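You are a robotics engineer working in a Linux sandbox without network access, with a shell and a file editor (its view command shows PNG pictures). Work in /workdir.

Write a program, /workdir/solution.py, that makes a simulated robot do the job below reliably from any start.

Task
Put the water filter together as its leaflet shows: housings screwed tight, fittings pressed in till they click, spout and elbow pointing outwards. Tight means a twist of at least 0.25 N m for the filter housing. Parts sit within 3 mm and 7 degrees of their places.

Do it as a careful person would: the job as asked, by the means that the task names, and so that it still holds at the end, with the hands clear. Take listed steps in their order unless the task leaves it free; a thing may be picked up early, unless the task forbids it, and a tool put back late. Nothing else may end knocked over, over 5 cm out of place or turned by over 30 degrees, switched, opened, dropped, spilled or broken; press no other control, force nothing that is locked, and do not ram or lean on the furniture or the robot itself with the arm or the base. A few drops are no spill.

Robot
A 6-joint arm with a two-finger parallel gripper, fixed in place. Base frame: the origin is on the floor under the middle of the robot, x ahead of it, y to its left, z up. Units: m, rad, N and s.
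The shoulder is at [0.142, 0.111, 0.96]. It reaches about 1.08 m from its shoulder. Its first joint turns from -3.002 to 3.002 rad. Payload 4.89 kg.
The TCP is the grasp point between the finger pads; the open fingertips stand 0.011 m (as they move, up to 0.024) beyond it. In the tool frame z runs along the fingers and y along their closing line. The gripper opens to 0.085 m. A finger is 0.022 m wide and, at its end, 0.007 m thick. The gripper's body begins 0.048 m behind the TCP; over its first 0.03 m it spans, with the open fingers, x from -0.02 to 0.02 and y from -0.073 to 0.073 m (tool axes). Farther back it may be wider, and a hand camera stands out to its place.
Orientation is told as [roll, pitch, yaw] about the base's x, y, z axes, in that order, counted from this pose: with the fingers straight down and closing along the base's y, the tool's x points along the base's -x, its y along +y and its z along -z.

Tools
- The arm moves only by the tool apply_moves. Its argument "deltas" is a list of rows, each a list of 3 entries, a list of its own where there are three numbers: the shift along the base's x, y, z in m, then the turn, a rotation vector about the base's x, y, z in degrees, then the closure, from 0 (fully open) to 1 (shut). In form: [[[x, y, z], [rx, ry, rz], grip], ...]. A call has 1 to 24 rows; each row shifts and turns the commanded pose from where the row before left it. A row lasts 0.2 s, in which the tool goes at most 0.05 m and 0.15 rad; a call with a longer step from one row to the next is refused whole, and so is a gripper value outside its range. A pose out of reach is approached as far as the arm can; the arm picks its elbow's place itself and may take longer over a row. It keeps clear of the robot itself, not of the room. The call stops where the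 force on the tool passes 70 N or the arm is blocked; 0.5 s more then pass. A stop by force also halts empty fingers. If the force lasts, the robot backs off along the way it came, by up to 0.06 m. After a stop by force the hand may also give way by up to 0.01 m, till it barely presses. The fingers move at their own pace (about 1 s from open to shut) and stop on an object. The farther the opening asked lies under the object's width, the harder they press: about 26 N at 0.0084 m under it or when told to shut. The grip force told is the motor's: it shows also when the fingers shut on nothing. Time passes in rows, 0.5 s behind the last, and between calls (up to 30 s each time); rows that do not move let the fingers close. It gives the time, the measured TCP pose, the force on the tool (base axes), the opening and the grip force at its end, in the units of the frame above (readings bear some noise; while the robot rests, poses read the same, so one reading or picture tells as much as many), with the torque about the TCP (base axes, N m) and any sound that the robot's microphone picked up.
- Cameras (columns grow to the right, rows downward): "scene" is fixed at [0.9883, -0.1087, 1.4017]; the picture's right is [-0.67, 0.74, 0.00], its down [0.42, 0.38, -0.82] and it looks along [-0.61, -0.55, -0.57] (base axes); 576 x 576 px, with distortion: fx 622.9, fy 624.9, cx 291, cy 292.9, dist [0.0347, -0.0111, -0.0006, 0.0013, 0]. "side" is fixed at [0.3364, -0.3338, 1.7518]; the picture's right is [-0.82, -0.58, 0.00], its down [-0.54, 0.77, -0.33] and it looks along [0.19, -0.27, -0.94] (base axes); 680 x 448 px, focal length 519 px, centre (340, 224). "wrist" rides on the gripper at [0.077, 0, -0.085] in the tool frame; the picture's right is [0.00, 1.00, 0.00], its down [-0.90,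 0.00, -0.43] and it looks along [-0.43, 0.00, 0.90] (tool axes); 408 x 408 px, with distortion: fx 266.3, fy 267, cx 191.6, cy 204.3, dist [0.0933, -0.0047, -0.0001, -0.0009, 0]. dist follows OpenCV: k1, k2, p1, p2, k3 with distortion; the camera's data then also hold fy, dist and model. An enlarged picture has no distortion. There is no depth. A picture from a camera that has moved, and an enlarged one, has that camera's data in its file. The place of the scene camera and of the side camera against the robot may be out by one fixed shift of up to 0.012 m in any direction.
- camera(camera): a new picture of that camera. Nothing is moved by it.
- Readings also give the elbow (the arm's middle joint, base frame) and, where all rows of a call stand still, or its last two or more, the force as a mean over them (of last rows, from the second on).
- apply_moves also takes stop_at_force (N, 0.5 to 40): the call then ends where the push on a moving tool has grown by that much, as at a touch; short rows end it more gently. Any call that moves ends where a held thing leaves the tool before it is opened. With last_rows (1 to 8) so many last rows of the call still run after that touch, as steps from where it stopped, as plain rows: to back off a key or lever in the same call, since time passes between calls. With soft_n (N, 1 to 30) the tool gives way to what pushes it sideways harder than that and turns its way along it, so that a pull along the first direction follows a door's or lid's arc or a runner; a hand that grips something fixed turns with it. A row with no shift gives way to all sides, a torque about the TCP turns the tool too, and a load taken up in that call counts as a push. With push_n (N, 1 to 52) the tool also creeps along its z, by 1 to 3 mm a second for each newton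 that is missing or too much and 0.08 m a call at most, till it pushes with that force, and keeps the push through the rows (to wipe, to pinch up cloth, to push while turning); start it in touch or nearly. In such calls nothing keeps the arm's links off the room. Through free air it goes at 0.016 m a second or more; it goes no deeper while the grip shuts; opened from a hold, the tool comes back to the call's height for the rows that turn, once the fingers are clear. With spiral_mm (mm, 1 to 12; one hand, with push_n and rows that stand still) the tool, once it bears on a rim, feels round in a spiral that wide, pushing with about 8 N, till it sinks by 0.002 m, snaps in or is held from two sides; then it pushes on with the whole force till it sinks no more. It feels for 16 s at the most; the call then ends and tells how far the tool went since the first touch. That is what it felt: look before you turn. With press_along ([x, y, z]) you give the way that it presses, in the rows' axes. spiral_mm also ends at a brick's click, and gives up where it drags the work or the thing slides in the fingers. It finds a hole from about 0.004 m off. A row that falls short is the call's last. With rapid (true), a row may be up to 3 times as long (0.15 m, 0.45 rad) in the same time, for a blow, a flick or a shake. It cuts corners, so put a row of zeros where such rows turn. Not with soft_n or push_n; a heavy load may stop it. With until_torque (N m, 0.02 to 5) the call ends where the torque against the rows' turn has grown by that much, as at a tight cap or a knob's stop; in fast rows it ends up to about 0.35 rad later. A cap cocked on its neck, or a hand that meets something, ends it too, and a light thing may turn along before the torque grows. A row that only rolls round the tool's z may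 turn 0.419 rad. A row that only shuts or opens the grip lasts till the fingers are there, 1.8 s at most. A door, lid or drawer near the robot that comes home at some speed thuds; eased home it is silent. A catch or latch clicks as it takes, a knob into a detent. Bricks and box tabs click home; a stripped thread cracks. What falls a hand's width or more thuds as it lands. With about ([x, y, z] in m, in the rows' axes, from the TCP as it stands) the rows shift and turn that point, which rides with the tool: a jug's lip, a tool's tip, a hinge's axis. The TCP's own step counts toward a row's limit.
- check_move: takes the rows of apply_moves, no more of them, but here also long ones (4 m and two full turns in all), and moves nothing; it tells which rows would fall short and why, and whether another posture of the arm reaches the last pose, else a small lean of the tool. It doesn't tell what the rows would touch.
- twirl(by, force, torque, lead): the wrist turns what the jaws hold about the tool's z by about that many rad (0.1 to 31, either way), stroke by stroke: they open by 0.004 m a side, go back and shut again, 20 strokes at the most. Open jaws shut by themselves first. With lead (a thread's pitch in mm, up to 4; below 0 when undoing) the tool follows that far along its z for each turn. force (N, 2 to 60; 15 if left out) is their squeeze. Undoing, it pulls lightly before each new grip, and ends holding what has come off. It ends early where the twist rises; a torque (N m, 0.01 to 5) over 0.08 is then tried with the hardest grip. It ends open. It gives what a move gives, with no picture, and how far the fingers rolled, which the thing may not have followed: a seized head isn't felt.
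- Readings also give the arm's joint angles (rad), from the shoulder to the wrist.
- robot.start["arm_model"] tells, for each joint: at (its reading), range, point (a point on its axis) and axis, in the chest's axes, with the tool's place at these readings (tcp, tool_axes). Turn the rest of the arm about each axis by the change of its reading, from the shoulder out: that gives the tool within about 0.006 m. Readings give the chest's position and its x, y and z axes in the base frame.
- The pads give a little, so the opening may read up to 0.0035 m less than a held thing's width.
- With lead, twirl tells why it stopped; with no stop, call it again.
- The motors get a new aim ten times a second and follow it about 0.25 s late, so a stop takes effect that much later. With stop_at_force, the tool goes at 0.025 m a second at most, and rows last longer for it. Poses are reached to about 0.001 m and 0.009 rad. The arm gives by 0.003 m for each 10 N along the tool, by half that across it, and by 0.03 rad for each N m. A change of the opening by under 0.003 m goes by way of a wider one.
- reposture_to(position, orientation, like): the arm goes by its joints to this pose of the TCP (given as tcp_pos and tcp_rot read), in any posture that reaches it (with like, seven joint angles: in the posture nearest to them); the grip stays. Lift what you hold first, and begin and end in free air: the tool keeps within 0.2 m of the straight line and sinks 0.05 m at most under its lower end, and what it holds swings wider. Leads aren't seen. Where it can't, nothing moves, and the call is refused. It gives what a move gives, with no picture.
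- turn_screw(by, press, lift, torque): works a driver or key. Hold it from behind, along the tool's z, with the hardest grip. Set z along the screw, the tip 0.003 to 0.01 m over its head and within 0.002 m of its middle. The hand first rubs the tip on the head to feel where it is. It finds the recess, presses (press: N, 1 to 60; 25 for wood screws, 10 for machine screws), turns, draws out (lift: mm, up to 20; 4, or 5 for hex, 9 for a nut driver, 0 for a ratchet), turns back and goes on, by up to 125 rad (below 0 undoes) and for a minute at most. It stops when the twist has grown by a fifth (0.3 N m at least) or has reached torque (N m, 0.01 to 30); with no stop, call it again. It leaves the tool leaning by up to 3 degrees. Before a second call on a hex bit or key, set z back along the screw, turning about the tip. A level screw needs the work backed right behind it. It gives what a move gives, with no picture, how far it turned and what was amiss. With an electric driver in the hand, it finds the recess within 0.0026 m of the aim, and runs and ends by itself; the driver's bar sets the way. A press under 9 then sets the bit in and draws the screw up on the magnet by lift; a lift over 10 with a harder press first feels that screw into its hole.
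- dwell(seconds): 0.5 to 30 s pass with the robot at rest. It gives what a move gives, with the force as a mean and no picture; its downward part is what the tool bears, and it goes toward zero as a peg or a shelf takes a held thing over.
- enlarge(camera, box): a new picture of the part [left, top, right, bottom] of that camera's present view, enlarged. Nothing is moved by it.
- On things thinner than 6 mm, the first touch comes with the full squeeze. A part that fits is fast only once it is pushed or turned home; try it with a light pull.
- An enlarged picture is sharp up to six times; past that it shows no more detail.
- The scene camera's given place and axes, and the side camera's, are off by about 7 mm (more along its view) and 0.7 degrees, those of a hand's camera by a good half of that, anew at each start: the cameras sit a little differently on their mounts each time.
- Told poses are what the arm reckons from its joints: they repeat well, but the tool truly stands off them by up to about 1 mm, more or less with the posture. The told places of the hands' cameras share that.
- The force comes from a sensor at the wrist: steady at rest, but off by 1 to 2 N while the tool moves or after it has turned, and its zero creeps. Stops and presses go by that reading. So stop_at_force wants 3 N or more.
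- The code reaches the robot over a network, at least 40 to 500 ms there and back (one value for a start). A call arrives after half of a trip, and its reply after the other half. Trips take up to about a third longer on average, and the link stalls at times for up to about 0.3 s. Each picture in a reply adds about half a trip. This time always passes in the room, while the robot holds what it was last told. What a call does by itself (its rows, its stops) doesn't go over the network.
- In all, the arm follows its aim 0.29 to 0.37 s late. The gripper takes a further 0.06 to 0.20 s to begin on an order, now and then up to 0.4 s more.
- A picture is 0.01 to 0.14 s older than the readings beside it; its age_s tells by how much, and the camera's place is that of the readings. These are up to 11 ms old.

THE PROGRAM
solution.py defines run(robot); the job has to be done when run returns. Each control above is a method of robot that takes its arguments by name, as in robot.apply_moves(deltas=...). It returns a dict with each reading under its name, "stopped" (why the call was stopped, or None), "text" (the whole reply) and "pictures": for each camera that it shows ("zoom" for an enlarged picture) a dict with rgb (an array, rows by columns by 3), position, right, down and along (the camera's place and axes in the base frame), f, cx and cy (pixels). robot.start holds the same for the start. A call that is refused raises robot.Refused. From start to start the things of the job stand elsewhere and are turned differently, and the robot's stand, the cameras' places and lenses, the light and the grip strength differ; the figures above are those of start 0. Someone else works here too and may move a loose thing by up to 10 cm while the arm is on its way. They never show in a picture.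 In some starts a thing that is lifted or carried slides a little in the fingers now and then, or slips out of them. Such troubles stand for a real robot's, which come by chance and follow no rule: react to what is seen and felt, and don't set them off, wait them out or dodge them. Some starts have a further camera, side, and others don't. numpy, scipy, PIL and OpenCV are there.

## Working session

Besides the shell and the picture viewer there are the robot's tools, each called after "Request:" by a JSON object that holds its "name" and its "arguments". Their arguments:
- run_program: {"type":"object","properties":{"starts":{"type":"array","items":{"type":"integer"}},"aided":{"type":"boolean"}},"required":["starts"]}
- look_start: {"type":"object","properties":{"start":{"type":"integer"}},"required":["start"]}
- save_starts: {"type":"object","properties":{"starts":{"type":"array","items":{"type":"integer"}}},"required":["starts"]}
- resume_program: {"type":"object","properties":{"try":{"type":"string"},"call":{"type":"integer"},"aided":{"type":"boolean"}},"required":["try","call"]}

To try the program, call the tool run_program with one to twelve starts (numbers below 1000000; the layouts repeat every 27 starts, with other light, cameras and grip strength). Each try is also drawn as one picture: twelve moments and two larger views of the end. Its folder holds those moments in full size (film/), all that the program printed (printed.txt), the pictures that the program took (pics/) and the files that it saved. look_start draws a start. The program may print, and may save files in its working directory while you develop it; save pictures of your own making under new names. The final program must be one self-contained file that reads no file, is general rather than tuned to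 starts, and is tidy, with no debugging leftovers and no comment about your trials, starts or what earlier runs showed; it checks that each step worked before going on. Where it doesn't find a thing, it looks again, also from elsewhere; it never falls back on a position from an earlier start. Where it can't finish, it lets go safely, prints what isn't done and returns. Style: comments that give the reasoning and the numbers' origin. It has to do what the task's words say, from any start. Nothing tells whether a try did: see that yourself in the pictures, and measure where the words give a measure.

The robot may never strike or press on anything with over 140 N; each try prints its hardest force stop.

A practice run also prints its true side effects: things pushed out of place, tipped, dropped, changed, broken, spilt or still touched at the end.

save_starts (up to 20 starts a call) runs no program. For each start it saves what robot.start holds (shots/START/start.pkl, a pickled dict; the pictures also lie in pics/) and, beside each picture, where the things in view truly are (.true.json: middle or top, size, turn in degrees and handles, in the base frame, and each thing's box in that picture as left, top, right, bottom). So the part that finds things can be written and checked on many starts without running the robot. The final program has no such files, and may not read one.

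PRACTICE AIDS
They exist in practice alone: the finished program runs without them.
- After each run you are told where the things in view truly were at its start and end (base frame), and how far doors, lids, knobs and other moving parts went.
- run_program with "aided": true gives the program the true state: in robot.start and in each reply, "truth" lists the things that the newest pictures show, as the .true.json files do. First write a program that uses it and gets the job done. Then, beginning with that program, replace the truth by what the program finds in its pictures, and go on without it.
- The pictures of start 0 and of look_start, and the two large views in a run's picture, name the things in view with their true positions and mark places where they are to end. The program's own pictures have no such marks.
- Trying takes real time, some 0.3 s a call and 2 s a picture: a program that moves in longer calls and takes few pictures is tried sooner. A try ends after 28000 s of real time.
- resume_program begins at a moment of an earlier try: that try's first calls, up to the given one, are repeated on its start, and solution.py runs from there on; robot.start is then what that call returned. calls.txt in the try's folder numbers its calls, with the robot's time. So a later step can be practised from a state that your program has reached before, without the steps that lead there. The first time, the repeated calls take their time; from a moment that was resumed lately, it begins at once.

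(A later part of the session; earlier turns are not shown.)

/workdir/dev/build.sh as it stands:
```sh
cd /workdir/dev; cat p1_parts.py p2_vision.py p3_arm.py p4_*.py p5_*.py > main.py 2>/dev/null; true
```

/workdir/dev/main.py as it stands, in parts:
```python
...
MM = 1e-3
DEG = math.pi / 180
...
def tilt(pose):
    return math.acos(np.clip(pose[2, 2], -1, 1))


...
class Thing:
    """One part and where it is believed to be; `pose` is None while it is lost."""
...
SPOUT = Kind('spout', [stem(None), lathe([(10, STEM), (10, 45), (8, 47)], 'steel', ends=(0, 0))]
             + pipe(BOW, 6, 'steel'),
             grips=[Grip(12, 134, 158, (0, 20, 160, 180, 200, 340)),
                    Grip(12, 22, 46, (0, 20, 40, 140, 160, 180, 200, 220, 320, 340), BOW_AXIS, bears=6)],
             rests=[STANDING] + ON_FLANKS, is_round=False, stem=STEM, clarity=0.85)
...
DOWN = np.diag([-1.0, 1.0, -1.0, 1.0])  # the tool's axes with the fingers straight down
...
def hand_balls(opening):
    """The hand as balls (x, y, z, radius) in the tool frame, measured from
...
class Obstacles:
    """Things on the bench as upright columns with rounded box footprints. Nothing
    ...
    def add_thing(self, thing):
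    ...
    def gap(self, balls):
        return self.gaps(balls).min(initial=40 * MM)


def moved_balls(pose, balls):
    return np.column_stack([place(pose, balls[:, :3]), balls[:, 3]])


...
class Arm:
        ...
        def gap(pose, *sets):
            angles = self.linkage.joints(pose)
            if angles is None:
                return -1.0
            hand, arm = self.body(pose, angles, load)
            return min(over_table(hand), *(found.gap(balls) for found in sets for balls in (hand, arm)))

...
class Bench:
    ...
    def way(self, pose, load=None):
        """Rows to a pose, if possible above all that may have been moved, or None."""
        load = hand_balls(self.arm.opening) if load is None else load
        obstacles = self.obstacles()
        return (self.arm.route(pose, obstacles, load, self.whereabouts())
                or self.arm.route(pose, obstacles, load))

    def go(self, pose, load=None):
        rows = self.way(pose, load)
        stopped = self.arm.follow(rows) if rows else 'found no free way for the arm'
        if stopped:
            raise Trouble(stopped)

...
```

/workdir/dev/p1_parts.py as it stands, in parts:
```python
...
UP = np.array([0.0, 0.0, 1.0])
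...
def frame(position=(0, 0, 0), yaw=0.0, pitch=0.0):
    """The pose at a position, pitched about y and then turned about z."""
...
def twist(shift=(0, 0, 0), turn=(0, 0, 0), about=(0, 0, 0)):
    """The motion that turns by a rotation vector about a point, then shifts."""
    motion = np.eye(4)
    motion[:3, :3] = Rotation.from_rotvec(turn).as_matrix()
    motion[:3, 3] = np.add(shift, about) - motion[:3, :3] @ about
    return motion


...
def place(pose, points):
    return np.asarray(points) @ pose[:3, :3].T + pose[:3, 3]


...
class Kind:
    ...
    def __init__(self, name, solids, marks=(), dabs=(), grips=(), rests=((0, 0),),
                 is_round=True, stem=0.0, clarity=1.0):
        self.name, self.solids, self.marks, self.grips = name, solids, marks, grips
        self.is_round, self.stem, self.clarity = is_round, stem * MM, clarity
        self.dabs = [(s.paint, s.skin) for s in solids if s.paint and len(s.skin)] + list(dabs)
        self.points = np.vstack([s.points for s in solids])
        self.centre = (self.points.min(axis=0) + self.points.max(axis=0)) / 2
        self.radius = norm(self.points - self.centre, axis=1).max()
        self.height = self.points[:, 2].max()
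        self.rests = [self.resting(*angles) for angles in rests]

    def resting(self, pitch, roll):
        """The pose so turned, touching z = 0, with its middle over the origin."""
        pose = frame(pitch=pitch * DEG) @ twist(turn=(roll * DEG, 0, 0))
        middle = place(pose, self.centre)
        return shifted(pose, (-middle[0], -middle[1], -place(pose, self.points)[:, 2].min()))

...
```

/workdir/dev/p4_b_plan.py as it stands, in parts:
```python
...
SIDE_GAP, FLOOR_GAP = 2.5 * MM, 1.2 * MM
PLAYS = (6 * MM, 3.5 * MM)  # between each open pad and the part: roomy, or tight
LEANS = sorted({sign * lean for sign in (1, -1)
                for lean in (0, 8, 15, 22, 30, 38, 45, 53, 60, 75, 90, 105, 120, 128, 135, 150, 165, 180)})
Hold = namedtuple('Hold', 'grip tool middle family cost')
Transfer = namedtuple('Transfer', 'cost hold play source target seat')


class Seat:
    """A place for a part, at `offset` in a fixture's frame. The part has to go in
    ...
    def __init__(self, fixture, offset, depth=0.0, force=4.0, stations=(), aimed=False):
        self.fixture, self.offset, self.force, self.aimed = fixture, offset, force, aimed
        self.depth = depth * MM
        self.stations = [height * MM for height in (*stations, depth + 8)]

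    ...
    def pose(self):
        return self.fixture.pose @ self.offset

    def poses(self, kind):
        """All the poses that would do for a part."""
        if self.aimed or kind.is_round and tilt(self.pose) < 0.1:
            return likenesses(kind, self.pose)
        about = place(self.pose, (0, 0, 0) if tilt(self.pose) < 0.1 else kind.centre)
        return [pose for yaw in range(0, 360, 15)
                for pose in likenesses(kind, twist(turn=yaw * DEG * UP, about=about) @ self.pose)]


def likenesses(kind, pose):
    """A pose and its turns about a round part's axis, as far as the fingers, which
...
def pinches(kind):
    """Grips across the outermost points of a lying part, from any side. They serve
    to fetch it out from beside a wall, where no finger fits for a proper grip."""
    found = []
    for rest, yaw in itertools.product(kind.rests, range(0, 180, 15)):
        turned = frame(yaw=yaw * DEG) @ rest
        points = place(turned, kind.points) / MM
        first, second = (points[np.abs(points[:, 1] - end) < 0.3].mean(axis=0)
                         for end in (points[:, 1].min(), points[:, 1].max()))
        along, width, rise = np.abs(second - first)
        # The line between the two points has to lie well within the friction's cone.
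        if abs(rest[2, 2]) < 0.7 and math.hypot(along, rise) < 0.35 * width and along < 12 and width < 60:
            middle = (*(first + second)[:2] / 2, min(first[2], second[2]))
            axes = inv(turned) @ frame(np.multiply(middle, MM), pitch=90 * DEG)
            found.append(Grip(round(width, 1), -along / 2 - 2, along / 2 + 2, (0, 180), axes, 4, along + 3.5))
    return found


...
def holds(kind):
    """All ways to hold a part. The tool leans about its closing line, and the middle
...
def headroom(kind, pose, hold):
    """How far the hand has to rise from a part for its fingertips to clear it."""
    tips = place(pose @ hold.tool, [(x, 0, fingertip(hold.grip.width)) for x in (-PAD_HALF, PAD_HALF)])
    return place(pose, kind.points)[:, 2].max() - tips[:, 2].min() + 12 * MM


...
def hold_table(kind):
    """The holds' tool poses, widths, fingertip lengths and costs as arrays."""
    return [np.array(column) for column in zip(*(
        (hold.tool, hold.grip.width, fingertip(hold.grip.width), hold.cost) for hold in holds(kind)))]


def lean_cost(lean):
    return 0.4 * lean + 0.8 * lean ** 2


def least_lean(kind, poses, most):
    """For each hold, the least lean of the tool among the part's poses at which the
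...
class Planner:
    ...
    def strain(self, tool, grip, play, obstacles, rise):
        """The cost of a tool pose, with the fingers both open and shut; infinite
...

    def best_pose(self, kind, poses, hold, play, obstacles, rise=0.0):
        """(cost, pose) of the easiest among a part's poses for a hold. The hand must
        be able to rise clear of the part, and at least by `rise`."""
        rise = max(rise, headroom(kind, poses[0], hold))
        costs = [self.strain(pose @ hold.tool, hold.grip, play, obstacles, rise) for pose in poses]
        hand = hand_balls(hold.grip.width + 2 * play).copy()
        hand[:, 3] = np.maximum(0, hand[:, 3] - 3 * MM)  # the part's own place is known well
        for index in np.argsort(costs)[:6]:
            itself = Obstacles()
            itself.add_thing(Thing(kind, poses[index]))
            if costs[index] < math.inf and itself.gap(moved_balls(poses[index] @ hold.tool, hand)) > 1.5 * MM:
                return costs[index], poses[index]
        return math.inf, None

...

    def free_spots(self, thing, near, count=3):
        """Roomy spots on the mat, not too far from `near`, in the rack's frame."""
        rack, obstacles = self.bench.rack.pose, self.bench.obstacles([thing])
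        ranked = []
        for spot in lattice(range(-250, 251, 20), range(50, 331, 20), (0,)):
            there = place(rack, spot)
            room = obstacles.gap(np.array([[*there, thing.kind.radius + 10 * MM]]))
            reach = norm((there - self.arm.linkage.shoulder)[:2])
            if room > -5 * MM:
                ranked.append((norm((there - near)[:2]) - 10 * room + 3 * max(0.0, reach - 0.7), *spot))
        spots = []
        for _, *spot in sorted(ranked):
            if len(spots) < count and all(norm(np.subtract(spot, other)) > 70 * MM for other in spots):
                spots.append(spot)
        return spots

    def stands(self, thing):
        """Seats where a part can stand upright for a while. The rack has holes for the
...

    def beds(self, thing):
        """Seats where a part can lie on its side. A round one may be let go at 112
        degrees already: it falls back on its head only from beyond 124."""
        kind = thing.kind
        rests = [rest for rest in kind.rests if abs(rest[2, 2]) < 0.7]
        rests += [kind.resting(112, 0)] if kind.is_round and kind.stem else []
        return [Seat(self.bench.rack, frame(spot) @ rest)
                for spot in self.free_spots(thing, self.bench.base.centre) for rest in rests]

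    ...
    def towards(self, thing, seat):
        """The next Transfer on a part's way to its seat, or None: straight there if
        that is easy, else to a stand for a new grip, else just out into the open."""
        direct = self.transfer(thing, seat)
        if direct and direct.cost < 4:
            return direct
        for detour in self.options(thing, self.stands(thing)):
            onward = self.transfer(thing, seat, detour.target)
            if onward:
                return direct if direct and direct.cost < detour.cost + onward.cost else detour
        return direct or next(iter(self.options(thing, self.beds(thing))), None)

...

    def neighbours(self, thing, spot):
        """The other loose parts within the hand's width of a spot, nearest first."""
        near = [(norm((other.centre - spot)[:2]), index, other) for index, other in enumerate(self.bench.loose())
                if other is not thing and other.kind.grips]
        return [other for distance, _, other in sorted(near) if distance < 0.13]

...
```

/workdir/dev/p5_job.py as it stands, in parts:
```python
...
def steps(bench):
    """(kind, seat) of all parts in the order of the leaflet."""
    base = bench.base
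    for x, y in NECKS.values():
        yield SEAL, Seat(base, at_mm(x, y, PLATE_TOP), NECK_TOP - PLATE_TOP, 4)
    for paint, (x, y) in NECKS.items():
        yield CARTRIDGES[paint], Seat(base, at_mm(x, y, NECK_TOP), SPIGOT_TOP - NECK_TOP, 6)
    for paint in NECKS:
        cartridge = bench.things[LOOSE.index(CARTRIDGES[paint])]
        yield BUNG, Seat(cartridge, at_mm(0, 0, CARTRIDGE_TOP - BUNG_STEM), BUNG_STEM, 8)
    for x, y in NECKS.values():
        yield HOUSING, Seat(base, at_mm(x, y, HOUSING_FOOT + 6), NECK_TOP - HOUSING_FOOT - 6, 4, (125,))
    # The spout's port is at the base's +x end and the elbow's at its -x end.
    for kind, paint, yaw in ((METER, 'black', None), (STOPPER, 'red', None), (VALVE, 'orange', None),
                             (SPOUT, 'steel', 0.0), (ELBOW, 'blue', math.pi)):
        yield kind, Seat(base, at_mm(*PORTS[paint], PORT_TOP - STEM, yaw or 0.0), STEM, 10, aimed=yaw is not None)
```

```bash
cd /workdir/dev; cat rec.py tools.py t_plan.py t_why.py t_search.py t_top.py; cat ../solution.py; ls ../runs ../shots
```

```text
"""dev only: record every call and reply, print a line for each."""
import pickle, time, numpy as np
class Recorder:
    def __init__(s, robot, verbose=False):
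        s._r=robot; s.start=robot.start; s.Refused=robot.Refused; s.f=open('replies.pkl','wb'); s.n=0; s.verbose=verbose
        pickle.dump(('start',{},robot.start),s.f); s.f.flush(); s.t0=time.time()
    def __getattr__(s,name):
        fn=getattr(s._r,name)
        def call(**k):
            r=fn(**k); s.n+=1
            pickle.dump((name,k,r),s.f); s.f.flush()
            if r.get('stopped') or s.verbose: print('  #',s.n,name,r.get('time'),r.get('stopped'),r.get('heard',''))
            return r
        return call
def load(fn):
    out=[]
    with open(fn,'rb') as f:
        while True:
            try: out.append(pickle.load(f))
            except EOFError: return out
import sys,pickle,json,time; sys.path.insert(0,'/workdir/dev')
from main import *
from rec import load
RACKS={0:(.396,-.487,180),1:(.382,.498,270),3:(.444,-.442,180),4:(.385,.501,270),5:(.394,.442,270),6:(.447,-.438,180),7:(.389,-.444,180),8:(.406,.458,268),9:(.374,-.229,225),10:(.448,-.489,180),11:(.498,-.44,180),12:(.394,.469,270),13:(.397,.507,270),14:(.455,-.505,180),15:(.488,.45,270),16:(.392,.504,270)}
def views_of(run,mount=np.eye(4),gains=(1,1,1)):
    out=[]; opening=.085
    for name,k,r in load(f'/workdir/runs/{run}/replies.pkl'):
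        if 'opening' in r: opening=round(r['opening'],3)
        if name=='enlarge' and k['camera']=='wrist':
            v=View(r['pictures']['zoom'],mount,gains); v.tool=v.told@inv(CAMERA); v.hand=[(s,v.tool) for s in hand_solids(opening)]; v.truth=r.get('truth'); out.append(v)
    return out
def sheet(ims,cols,fn='/workdir/m.png',scale=1):
    ims=[np.dstack([np.clip(i*255,0,255).astype(np.uint8)]*3) if i.ndim==2 else i for i in ims]
    h=max(i.shape[0] for i in ims); w=max(i.shape[1] for i in ims); rows=-(-len(ims)//cols); W=np.zeros((h*rows,w*cols,3),np.uint8)
    for i,im in enumerate(ims): W[h*(i//cols):h*(i//cols)+im.shape[0],w*(i%cols):w*(i%cols)+im.shape[1]]=im
    if scale!=1: W=cv2.resize(W,None,fx=scale,fy=scale,interpolation=cv2.INTER_AREA)
    cv2.imwrite(fn,W[...,::-1])
def draw(v,items,scale=1,others=(),crop=None):
    im=cv2.resize(v.rgb,None,fx=scale,fy=scale,interpolation=cv2.INTER_CUBIC)
    for kind,pose in items:
        for u in (v.project(outline(v,kind,pose,others)[0])+.5)*scale-.5:
            cv2.circle(im,(int(u[0]*16),int(u[1]*16)),10,(255,0,255),-1,cv2.LINE_AA,4)
    return im
class Replay:
    """feeds recorded replies; raises StopIteration at the end"""
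    class Refused(Exception): pass
    def __init__(s,run):
        s.log=load(f'/workdir/runs/{run}/replies.pkl'); s.start=s.log[0][2]; s.i=1
    def __getattr__(s,name):
        def call(**k):
            s.last=(name,k)
            if s.i>=len(s.log): raise StopIteration(name,k)
            n,kk,r=s.log[s.i]; s.i+=1
            assert n==name,(s.i,n,name)
            return r
        return call
KINDS={k.name:k for k in list(CARTRIDGES.values())+[SEAL,BUNG,METER,STOPPER,VALVE,ELBOW,SPOUT,BASE]}
KINDS.update({'housing seal':SEAL,'cartridge bung':BUNG,'filter housing':HOUSING})
STARTS=(0,1,2,3,5,6,8,9,10,11,14,15)
def calibrated(n):
    mount,g,base=pickle.load(open('/workdir/dev/cal010.pkl','rb'))[n]
    V=views_of(f'010_start{n}',mount,g)
    T=load(f'/workdir/runs/010_start{n}/replies.pkl')[0][2]['truth']
    return V,base,T
def zooms(V,c):
    return [v for v in V if v.f>400 and norm(v.project(np.array(c))-v.size/2)<60]
"""kinematic dry run of the planner on stored scenes"""
from t_search import *
import os; DEBUG=os.environ.get('D')
def bench_of(n):
    class R: start=pickle.load(open(f'/workdir/shots/{n}/start.pkl','rb'))
    b=Bench(Arm(R())); b.surveyed=True
    for t,p in zip([b.base,b.rack,b.rods]+b.things,pickle.load(open(f'/workdir/dev/scene{n}.pkl','rb'))): t.pose=p
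    return b
if __name__=='__main__':
  for n in map(int,sys.argv[1:]):
    b=bench_of(n); P=Planner(b); out=[]; t00=time.time()
    for kind,seat in steps(b):
        c=[t for t in b.loose() if t.kind is kind]
        if not c: out.append('none:'+kind.name); continue
        t=c[0]; s=kind.name.split()[-1][:4]+':'
        if P.on_top(t,t.pose): s+='UNDER '
        for k in range(4):
            t0=time.time(); m=P.towards(t,seat)
            if m is None and DEBUG: import t_why; print(s,' pick',t_why.why(P,t,likenesses(kind,t.pose),62*DEG,.03),'\n put',t_why.why(P,t,seat.poses(kind),93*DEG,seat.stations[0]))
            if m is None: s+='FAIL'; t.pose=seat.pose; break
            p=m.target
            s+='%.1f(%d,%d%s)'%(m.cost,tilt(m.source@m.hold.tool@DOWN)/DEG+.5,tilt(p@m.hold.tool@DOWN)/DEG+.5,'t' if m.play<.005 else '')
            if time.time()-t0>4: s+='[%ds]'%(time.time()-t0)
            t.pose=p
            if kind.is_round and tilt(p)>1: t.pose=frame((*t.centre[:2],TABLE),heading(p[:3,2]))@kind.rests[1]
            if m.seat is seat: break
            s+='>' if m.seat.depth else '_>'
        if kind is HOUSING and not P.transfer(t,None,only=lambda h:h.family[2]==0): s+='NOVERT'
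        t.mounted=True; out+=[s] if len(s)>15 or 'FAIL' in s else []
    print(n,'%ds'%(time.time()-t00),' '.join(out),flush=True)
from t_plan import *
def why(P,t,poses,most,head,play=PLAYS[-1]):
    kind=t.kind; b=P.bench; ob=b.obstacles([t]); L=least_lean(kind,poses,most); res={}
    fam={}
    for h,l in zip(holds(kind),L):
        if np.isfinite(l): fam.setdefault(h.family,[]).append(h)
    for f,hs in fam.items():
        h=min(hs,key=lambda h:h.cost); c=Counter()
        for p in poses:
            tool=p@h.tool; a=P.arm.linkage.allowed(tool)
            if a is None: c['reach']+=1; continue
            if P.arm.linkage.allowed(shifted(tool,head*UP)) is None: c['head']+=1; continue
            hand,arm=P.arm.body(tool,a,sweep(h.grip.width,play))
            if over_table(hand)<FLOOR_GAP-1e-4: c['table']+=1; continue
            if over_table(arm)<0: c['armtable']+=1; continue
            hand[:,2]+=SIDE_GAP-FLOOR_GAP+1e-4
            g1,g2=ob.gaps(hand),ob.gaps(arm); g=np.minimum(g1,g2); i=np.argmin(g)
            if g[i]<SIDE_GAP: c[('arm-' if g2[i]<g1[i] else '')+(ob.owners[i].kind.name.split()[-1] if ob.owners[i] else 'furn')]+=1; continue
            it=Obstacles(); it.add_thing(Thing(kind,p)); hb=hand_balls(round(h.grip.width+2*play,3)).copy(); hb[:,3]=np.maximum(0,hb[:,3]-.003); gi=it.gap(moved_balls(tool,hb))
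            c['OK' if gi>.001 else 'itself']+=1
        res[f]=dict(c)
    out={}
    for f,c in res.items(): out.setdefault((f[:2],'/'.join(sorted(c))),[]).append(f[2])
    return '; '.join('%d,%d %s %s'%(*k[0],k[1],sorted(v) if len(v)<3 else '%d..%d'%(min(v),max(v))) for k,v in sorted(out.items()))
if __name__=='__main__':
  for arg in sys.argv[1:]:
    n,name,idx=arg.split(':'); b=bench_of(int(n)); P=Planner(b); k=0
    for kind,seat in steps(b):
        c=[t for t in b.loose() if t.kind is kind]
        if not c: continue
        t=c[0]
        if name in kind.name:
            if k==int(idx):
                print(arg,'dist %.3f'%norm((t.centre-P.arm.linkage.shoulder)[:2]),'tilt',round(tilt(t.pose)/DEG),'rack',np.round(place(inv(b.rack.pose),t.centre)*1e3))
                print(' pick',why(P,t,likenesses(kind,t.pose),62*DEG,.03)); print(' put',why(P,t,seat.poses(kind),93*DEG,seat.stations[0])); break
            k+=1
        t.pose=seat.pose; t.mounted=True
import sys; sys.path.insert(0,'/workdir/dev')
from tools import *
import glob
class A: pass
def survey(n):
    run=sorted(f for f in glob.glob(f'/workdir/runs/*_start{n}/views.pkl'))[-1]
    L=load(run.replace('views','replies')); T=L[0][2]['truth']
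    Z=[r['pictures']['zoom'] for name,a,r in L if name=='enlarge']; W=[View(mosaic(Z[i:i+4])) for i in range(0,len(Z),4)]
    for v in W:
        v.correct(np.eye(4),(1,1,1)); v.hand=[(s,v.told@inv(CAMERA)) for s in hand_solids(.085)]
    b=Bench(A()); b.base.pose=find_base(W[0]); b.rack.pose=find_rack(W[:2],b.base.pose)
    b.tune_camera(W)
    return b,W,T
if __name__=='__main__':
  for n in map(int,sys.argv[1:]):
    t0=time.time(); b,W,T=survey(n)
    usual=b.rack.pose@at_mm(*RODS_AT); sc,b.rods.pose=b.weigh(W,RODS,usual,span=.05)
    log={}
    orig=b.candidates
    def cand(plan,kind,count,without=()):
        log[kind]=orig(plan,kind,count,without); return log[kind]
    b.candidates=cand
    b.search(b.whole_plan(W)); out=[]
    for k in dict.fromkeys(LOOSE):
        th=[t for t in b.things if t.kind is k]; s=''
        for t in th:
            if t.pose is None: s+='LOST,'; continue
            s+='%.0f'%(100*[x for x,p in log[k] if p is t.pose][0])
            tr=[x for x in T if KINDS[x['name']] is k]
            if tr:
                x=min(tr,key=lambda x:norm(t.centre-x['centre'])); d=norm(t.centre-x['centre'])
                if d>.004: s+='!d%.0f'%(d*1e3)
                if abs(tilt(t.pose)/DEG-x['tilt'])>15: s+='!t%.0f/%.0f'%(tilt(t.pose)/DEG,x['tilt'])
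            s+=','
        bad=max([x for x,p in log[k] if all(t.pose is None or norm((place(p,k.centre)-t.centre)[:2])>.025 for t in th)],default=0)
        out.append(k.name.split()[0 if 'cartr' in k.name else -1][:4]+' '+s[:-1]+'|%.0f'%(100*bad))
    print(n,round(time.time()-t0),'s rods %.0f'%(100*sc),np.round(place(inv(usual),b.rods.pose[:3,3])[:2]*1e3),' '.join(out),flush=True)
    pickle.dump([t.pose for t in [b.base,b.rack,b.rods]+b.things],open(f'/workdir/dev/scene{n}.pkl','wb'))
from t_plan import *
def top(b,centre,half=.09,px=360,extra=()):
    im=np.full((px,px,3),255,np.uint8); R=inv(b.rack.pose); c=place(R,centre)
    f=lambda P:((place(R,P)-c)[:,:2]*(1,-1)/half*px/2+px/2).astype(np.int32)
    for t in b.known():
        for s in t.kind.solids: cv2.polylines(im,[cv2.convexHull(f(place(t.pose,s.points)))],True,(0,0,0) if t.kind is not ELBOW else (0,0,255),1,cv2.LINE_AA)
    u=f(b.arm.linkage.shoulder[None])[0]-px//2; u=u/norm(u)*60+px//2; cv2.arrowedLine(im,(px//2,px//2),tuple(int(a) for a in u),(255,0,0))
    cv2.rectangle(im,(0,0),(px-1,px-1),(128,128,128))
    return im
if __name__=='__main__':
    ims=[]
    for n in STARTS:
        b=bench_of(n); t=[t for t in b.things if t.kind is ELBOW][0]; im=top(b,t.centre,px=300); cv2.putText(im,'%d y%+.0f'%(n,t.pose[2,1]),(4,14),0,.5,(0,128,0)); ims.append(im)
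    sheet(ims,4)
import sys,time; sys.path.insert(0,'/workdir/dev')
from main import *
from rec import Recorder
import os,pickle
def run(robot):
    r=Recorder(robot); arm=Arm(r); b=Bench(arm); t0=time.time()
    v=b.find_fixtures(); v+=b.survey_views()
    for x in v: x.hand=[]; x.masks={}
    pickle.dump(v,open('views.pkl','wb')); print(time.time()-t0, arm.reply['time'])
../runs:
002_start0
004_start0
005_start0
006_start0
007_start0
008_start0
009_start0
009_start1
009_start10
009_start6
010_start0
010_start1
010_start10
010_start11
010_start14
010_start15
010_start2
010_start3
010_start5
010_start6
010_start8
010_start9
011_start6
011_start8
012_start14
012_start2
012_start3
012_start5

../shots:
0
1
10
11
12
13
14
15
16
2
3
4
5
6
7
8
9
```

View /workdir/start0/pics/000_scene.png

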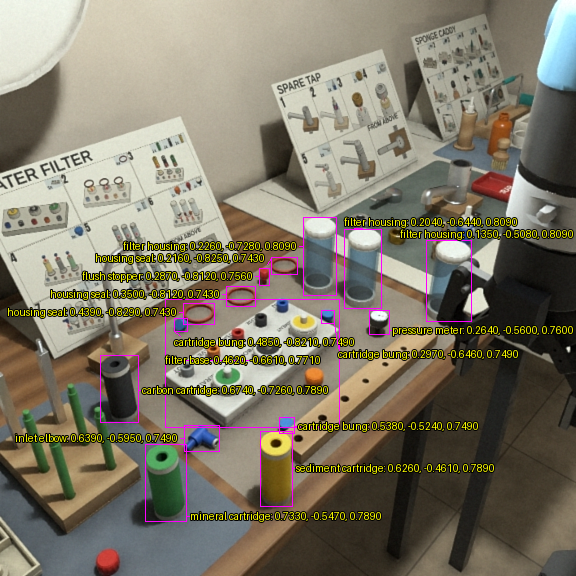

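```bash
cd /workdir/dev; df -h /workdir | tail -1; du -sh ../runs; python3 - <<'E'
import re
p='p4_b_plan.py'; s=open(p).read()
s=s.replace("""PLAYS = (6 * MM, 3.5 * MM)  # between each open pad and the part: roomy, or tight
""","""# The play between each open pad and the part, with its cost when taking the part and
# when letting go. Fingers that close aslant need a wide play to come straight down.
TAKING = ((6 * MM, 0.0), (3.5 * MM, 0.5), (15 * MM, 0.3))
LEAVING = ((3.5 * MM, 0.0), (15 * MM, 0.3))
""")
s=s.replace("""Transfer = namedtuple('Transfer', 'cost hold play source target seat')
""","""End = namedtuple('End', 'cost pose play')
Transfer = namedtuple('Transfer', 'cost hold source target seat')
""")
s=s.replace("(*stations, depth + 8)]","(*stations, depth + 18)]")
a=s.index("    def best_pose("); b=s.index("    def free_spots(")
s=s[:a]+'''    def best_end(self, kind, poses, hold, plays, obstacles, rise=0.0):
        """The easiest End among a part's poses for a hold. The hand must be able to
        rise clear of the part, and at least by `rise`."""
        rise = max(rise, headroom(kind, poses[0], hold))
        best = End(math.inf, None, None)
        for play, extra in plays[:None if kind is SPOUT else -1]:
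            if best.cost < extra + lean_cost(tilt(poses[0] @ hold.tool @ DOWN)):
                continue
            costs = [extra + self.strain(pose @ hold.tool, hold.grip, play, obstacles, rise) for pose in poses]
            hand = hand_balls(hold.grip.width + 2 * play).copy()
            hand[:, 3] = np.maximum(0, hand[:, 3] - 3 * MM)  # the part's own place is known well
            for index in np.argsort(costs)[:6]:
                if costs[index] < best.cost:
                    itself = Obstacles()
                    itself.add_thing(Thing(kind, poses[index]))
                    if itself.gap(moved_balls(poses[index] @ hold.tool, hand)) > 1.5 * MM:
                        best = End(costs[index], poses[index], play)
        return best

    def transfer(self, thing, seat, source=None, without=(), only=None):
        """The best Transfer of a thing (as if at `source`) to a seat, or None. With no
        seat, the part is to stay where it is. `only` picks out the holds to try."""
        kind = thing.kind
        sources = likenesses(kind, thing.pose if source is None else source)
        targets = seat.poses(kind) if seat else sources
        obstacles = self.bench.obstacles([thing, *without])
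        bounds = (hold_table(kind)[3] + lean_cost(least_lean(kind, sources, 62 * DEG))
                  + lean_cost(least_lean(kind, targets, 93 * DEG)))
        best, tried = Transfer(math.inf, None, None, None, seat), Counter()
        for index in np.argsort(bounds):
            hold = holds(kind)[index]
            if bounds[index] >= best.cost:
                break
            too_weak = hold.grip.bears < (seat.force if seat else math.inf)
            if tried[hold.family] == 3 or too_weak or only and not only(hold):
                continue
            tried[hold.family] += 1
            start = end = self.best_end(kind, sources, hold, TAKING, obstacles)
            cost = hold.cost + start.cost
            if seat and cost < best.cost:
                end = self.best_end(kind, targets, hold, LEAVING, obstacles, seat.stations[0])
                cost += end.cost
            if cost < best.cost:
                best = Transfer(cost, hold, start, end, seat)
        return best if best.hold else None

'''+s[b:]
s=s.replace("detour.target)","detour.target.pose)")
open(p,'w').write(s)
p='t_plan.py'; s=open(p).read()
s=s.replace("p=m.target\n","p=m.target.pose\n").replace("m.source@","m.source.pose@").replace("m.play<","m.source.play<")
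open(p,'w').write(s)
p='t_why.py'; s=open(p).read()
s=s.replace("play=PLAYS[-1]","play=.0035")
open(p,'w').write(s)
E
sed -i 's/4, (125,))/4, (133,))/' p5_job.py; sh build.sh; export OMP_NUM_THREADS=1; (timeout 500 python3 t_plan.py 0 11 2 3 > /tmp/a.txt 2>&1 & timeout 500 python3 t_plan.py 9 5 14 6 > /tmp/b.txt 2>&1; wait); cat /tmp/a.txt /tmp/b.txt
```

```text
/dev/vda        252G  2.3G   79G   3% /
867M	../runs
0 8s bung:2.1(30,38)_>0.8(28,22)_>2.3(24,38) spou:1.4(26,25)>0.1(0,0) elbo:0.7(15,15)_>2.5(30,60)>2.3(22,22)
11 10s seal:FAIL valv:FAIL spou:1.5(26,25)>0.0(0,0) elbo:0.7(0,0)_>0.3(0,0)_>0.3(0,0)_>0.3(0,0)_>
2 5s spou:2.1(37,36)>0.0(0,0) elbo:2.5(30,60)>2.3(22,22)
3 4s none:spout elbo:1.8(0,0)_>0.3(0,0)_>2.5(30,60)>2.5(30,30)
9 7s elbo:FAIL
5 6s seal:UNDER 3.9(38,38) bung:2.1(30,38)_>5.2(13,75t) elbo:1.9(15,15)_>2.5(30,60)>2.3(22,22)
14 3s elbo:1.5(0,0)_>2.5(30,60)>2.3(22,22)
6 7s bung:2.1(45,23)_>0.5(2,2)_>3.3(2,60) elbo:2.5(30,60)>2.3(22,22)
```

```bash
cd /workdir/dev; python3 - <<'E'
p='p4_b_plan.py'; s=open(p).read()
a=s.index("    def beds("); b=s.index("    def neighbours(")
s=s[:a]+'''    def beds(self, thing, rests):
        """Seats on the mat for a part in any of these rests, turned eight ways."""
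        return [Seat(self.bench.rack, frame(spot, yaw * DEG) @ rest, aimed=True)
                for spot in self.free_spots(thing, self.bench.base.centre, 2)
                for rest in rests for yaw in range(0, 360, 45)]

    def options(self, thing, seats, source=None):
        moves = (self.transfer(thing, seat, source) for seat in seats)
        return sorted(filter(None, moves), key=lambda move: move.cost)

    def upright_way(self, thing, seat, source=None):
        """(cost, first Transfer) of a part's way to its seat: straight there if that
        is easy, else by way of a stand for a new grip."""
        direct = self.transfer(thing, seat, source)
        best = (direct.cost, direct) if direct else (math.inf, None)
        if best[0] > EASY:
            for detour in self.options(thing, self.stands(thing), source):
                onward = self.transfer(thing, seat, detour.target.pose)
                if onward:
                    return min(best, (detour.cost + onward.cost, detour), key=lambda way: way[0])
        return best

    def towards(self, thing, seat):
        """The next Transfer on a part's way to its seat, or None. A part that cannot be
        stood up from where it lies is first laid out in the open. One that stands on
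        its head is let go at 112 degrees: it falls back only from beyond 124."""
        kind, move = thing.kind, self.upright_way(thing, seat)[1]
        if move:
            return move
        ways = []
        for detour in self.options(thing, self.beds(thing, kind.lying)):
            ways.append((detour.cost + self.upright_way(thing, seat, detour.target.pose)[0], detour))
            if ways[-1][0] < detour.cost + EASY:
                break
        cost, move = min(ways, key=lambda way: way[0], default=(math.inf, None))
        if cost < math.inf:
            return move
        if tilt(thing.pose) > 150 * DEG:
            return next(iter(self.options(thing, self.beds(thing, [kind.resting(112, 0)]))), None)
        return None

    def aside(self, thing):
        """A Transfer that gets a part out of the way, or None."""
        moves = self.options(thing, self.stands(thing)) or self.options(thing, self.beds(thing, thing.kind.rests))
        return next(iter(moves), None)

'''+s[b:]
s=s.replace('''        if self.aimed or kind.is_round and tilt(self.pose) < 0.1:
            return likenesses(kind, self.pose)
        about = place(self.pose, (0, 0, 0) if tilt(self.pose) < 0.1 else kind.centre)
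        return [pose for yaw in range(0, 360, 15)
                for pose in likenesses(kind, twist(turn=yaw * DEG * UP, about=about) @ self.pose)]
''','''        if self.aimed or kind.is_round:
            return likenesses(kind, self.pose)
        return [self.pose @ frame(yaw=yaw * DEG) for yaw in range(0, 360, 15)]
''')
s=s.replace("Hold = namedtuple(","EASY = 4.0  # a transfer that costs more than this is worth a detour\nHold = namedtuple(")
s=s.replace("zip(rest, yaw in","").replace("itertools.product(kind.rests, range(0, 180, 15))","itertools.product(kind.lying, range(0, 180, 15))").replace("if abs(rest[2, 2]) < 0.7 and math.hypot","if math.hypot")
open(p,'w').write(s)
p='p1_parts.py'; s=open(p).read()
s=s.replace("        self.rests = [self.resting(*angles) for angles in rests]\n","        self.rests = [self.resting(*angles) for angles in rests]\n        self.lying = [rest for rest in self.rests if abs(rest[2, 2]) < 0.7]\n")
open(p,'w').write(s)
E
sh build.sh; export OMP_NUM_THREADS=1; (timeout 500 python3 t_plan.py 0 11 2 3 1 8 > /tmp/a.txt 2>&1 & timeout 500 python3 t_plan.py 9 5 14 6 10 15 > /tmp/b.txt 2>&1; wait); cat /tmp/a.txt /tmp/b.txt; python3 t_top.py; python3 t_why.py 9:elbow:0
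```

```text
0 24s bung:2.1(30,38)[6s]_>5.0(13,75) spou:1.4(26,25)>0.1(0,0) elbo:0.7(15,15)[12s]_>2.5(30,60)>2.3(22,22)
11 46s seal:FAIL valv:FAIL spou:1.5(26,25)>0.0(0,0) elbo:1.2(0,0)[6s]_>2.5(30,60)>1.2(15,15)
2 5s spou:2.1(37,36)>0.0(0,0) elbo:2.5(30,60)>2.3(22,22)
3 15s none:spout elbo:1.8(0,0)[11s]_>2.7(30,60)>1.9(30,30)
1 11s spou:1.4(26,25)>0.0(0,0) elbo:1.9(0,0)[7s]_>2.6(30,60)>1.2(15,15)
8 12s elbo:1.9(15,15)[8s]_>2.5(30,60)>1.3(15,15)
9 18s elbo:FAIL
5 23s seal:UNDER 3.9(38,38) bung:2.1(30,38)[7s]_>5.2(13,75t) elbo:1.9(15,15)[11s]_>2.5(30,60)>1.3(15,15)
14 8s elbo:1.5(0,0)[5s]_>2.5(30,60)>1.3(15,15)
6 10s bung:3.3(60,8)[6s]_>3.8(13,75) elbo:2.5(30,60)>2.3(22,22)
10 13s seal:UNDER 1.7(0,0) bung:2.2(15,53)[7s]_>2.2(24,38) none:housing spou:2.1(37,36)>0.0(0,0) elbo:0.3(0,0)_>2.5(30,60)>1.2(15,15)
15 30s bung:2.0(45,23)[6s]_>0.9(28,28)[11s]_>2.7(9,53) spou:1.6(26,25)>0.0(0,0) elbo:2.2(15,15)[8s]_>2.5(30,60)>1.2(15,15)
9:elbow:0 dist 0.469 tilt 90 rack [-131.   34.    9.]
 pick 1,90 housing -53..-30; 1,90 rack -135..-60; 1,90 table [-150]; 1,270 housing [45, 53]; 1,270 rack 60..150; 1,270 table [30, 38]; 2,0 rack 45..150; 2,0 table [30, 38]; 2,180 rack -135..-30; 2,180 table [-150]; 3,0 arm-rods [150]; 3,0 rack 45..135; 3,0 table [30, 38]; 3,180 rack -135..-30; 3,180 table [-150]; 4,0 rack 60..150; 4,0 table [30]; 4,180 rack -120..-30; 4,180 table [-150]; 5,0 base [45]; 5,0 rack 53..150; 5,0 table [30, 38]; 5,180 arm-spout [-30]; 5,180 rack -135..-45; 5,180 spout [-38]; 5,180 table [-150]; 6,0 arm-housing [45]; 6,0 rack 75..150; 6,0 stopper [53, 60]; 6,0 table [30, 38]; 6,180 arm-housing [-45, -38]; 6,180 housing [-30]; 6,180 rack -135..-53; 6,180 table [-150]; 7,0 housing [45, 53]; 7,0 rack 60..150; 7,0 table [30, 38]; 7,180 housing -53..-30; 7,180 rack -135..-60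; 7,180 table [-150]; 8,0 housing [60]; 8,0 rack 75..150; 8,0 table [30]; 8,180 arm-housing [-30]; 8,180 housing [-60]; 8,180 rack -120..-75; 8,180 table [-150]; 9,0 reach 30..150; 9,180 housing -60..-30; 9,180 rack -135..-75; 9,180 reach [-150]; 10,0 rack 75..128; 10,0 reach 30..150; 10,180 rack -128..-30; 10,180 reach [-150]; 11,0 rack -135..-30; 11,0 table [-150]; 11,180 rack 45..150; 11,180 table [30, 38]; 12,0 rack -105..-53; 12,0 reach -150..-30; 12,180 rack 53..150; 12,180 reach [30]; 13,0 reach -150..-30; 13,180 housing 120..150; 13,180 rack 45..105; 13,180 reach [30]; 13,180 table [38]; 14,0 housing [-120]; 14,0 rack -105..-30; 14,0 table [-150]; 14,180 arm-housing [150]; 14,180 housing [120]; 14,180 rack 60..105; 14,180 table [30]; 15,0 housing [-135, -128]; 15,0 rack -120..-30; 15,0 table [-150]; 15,180 housing 128..150; 15,180 rack 45..120; 15,180 table [30, 38]; 16,0 arm-housing [-135]; 16,0 rack -105..-30; 16,0 stopper [-128, -120]; 16,0 table [-150]; 16,180 arm-housing [135]; 16,180 housing [150]; 16,180 rack 45..128; 16,180 table [30, 38]; 17,0 base [-135]; 17,0 rack -128..-30; 17,0 table [-150]; 17,180 arm-spout [150]; 17,180 rack 45..135; 17,180 table [30, 38]; 18,0 rack -120..-30; 18,0 table [-150]; 18,180 rack 60..150; 18,180 table [30]; 19,0 arm-rods [-30]; 19,0 rack -135..-38; 19,0 table [-150]; 19,180 rack 45..150; 19,180 table [30, 38]
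 put 0,0 OK 22..60; 0,0 arm-rods [75]; 0,0 arm-spout [-60, -53]; 0,0 housing -45..15; 0,0 reach [-90]; 0,0 table [-75, 90]; 0,180 OK -60..-22; 0,180 arm-spout 53..75; 0,180 housing -15..45; 0,180 reach [-90]; 0,180 table [-75, 90]; 1,90 reach -90..90; 1,270 OK -60..-15; 1,270 housing -8..75; 1,270 reach [-90, -75]; 1,270 table [90]; 6,0 OK -60..8; 6,0 furn [90]; 6,0 housing 15..75; 6,0 reach [-90, -75]; 6,180 OK -8..15; 6,180 housing -60..-15; 6,180 reach 22..90; 6,180 table [-90, -75]; 7,0 OK -60..-15; 7,0 housing -8..75; 7,0 reach [-90, -75]; 7,0 table [90]; 7,180 reach -90..90; 15,0 OK 120..165; 15,0 housing -180..180; 15,0 reach [90, 105]; 15,0 table [-90]; 15,180 reach -180..180; 16,0 OK -180..180; 16,0 furn [-90]; 16,0 housing -165..-105; 16,0 reach [90, 105]; 16,180 OK -180..180; 16,180 housing 120..165; 16,180 reach -150..-90; 16,180 table [90, 105]
```

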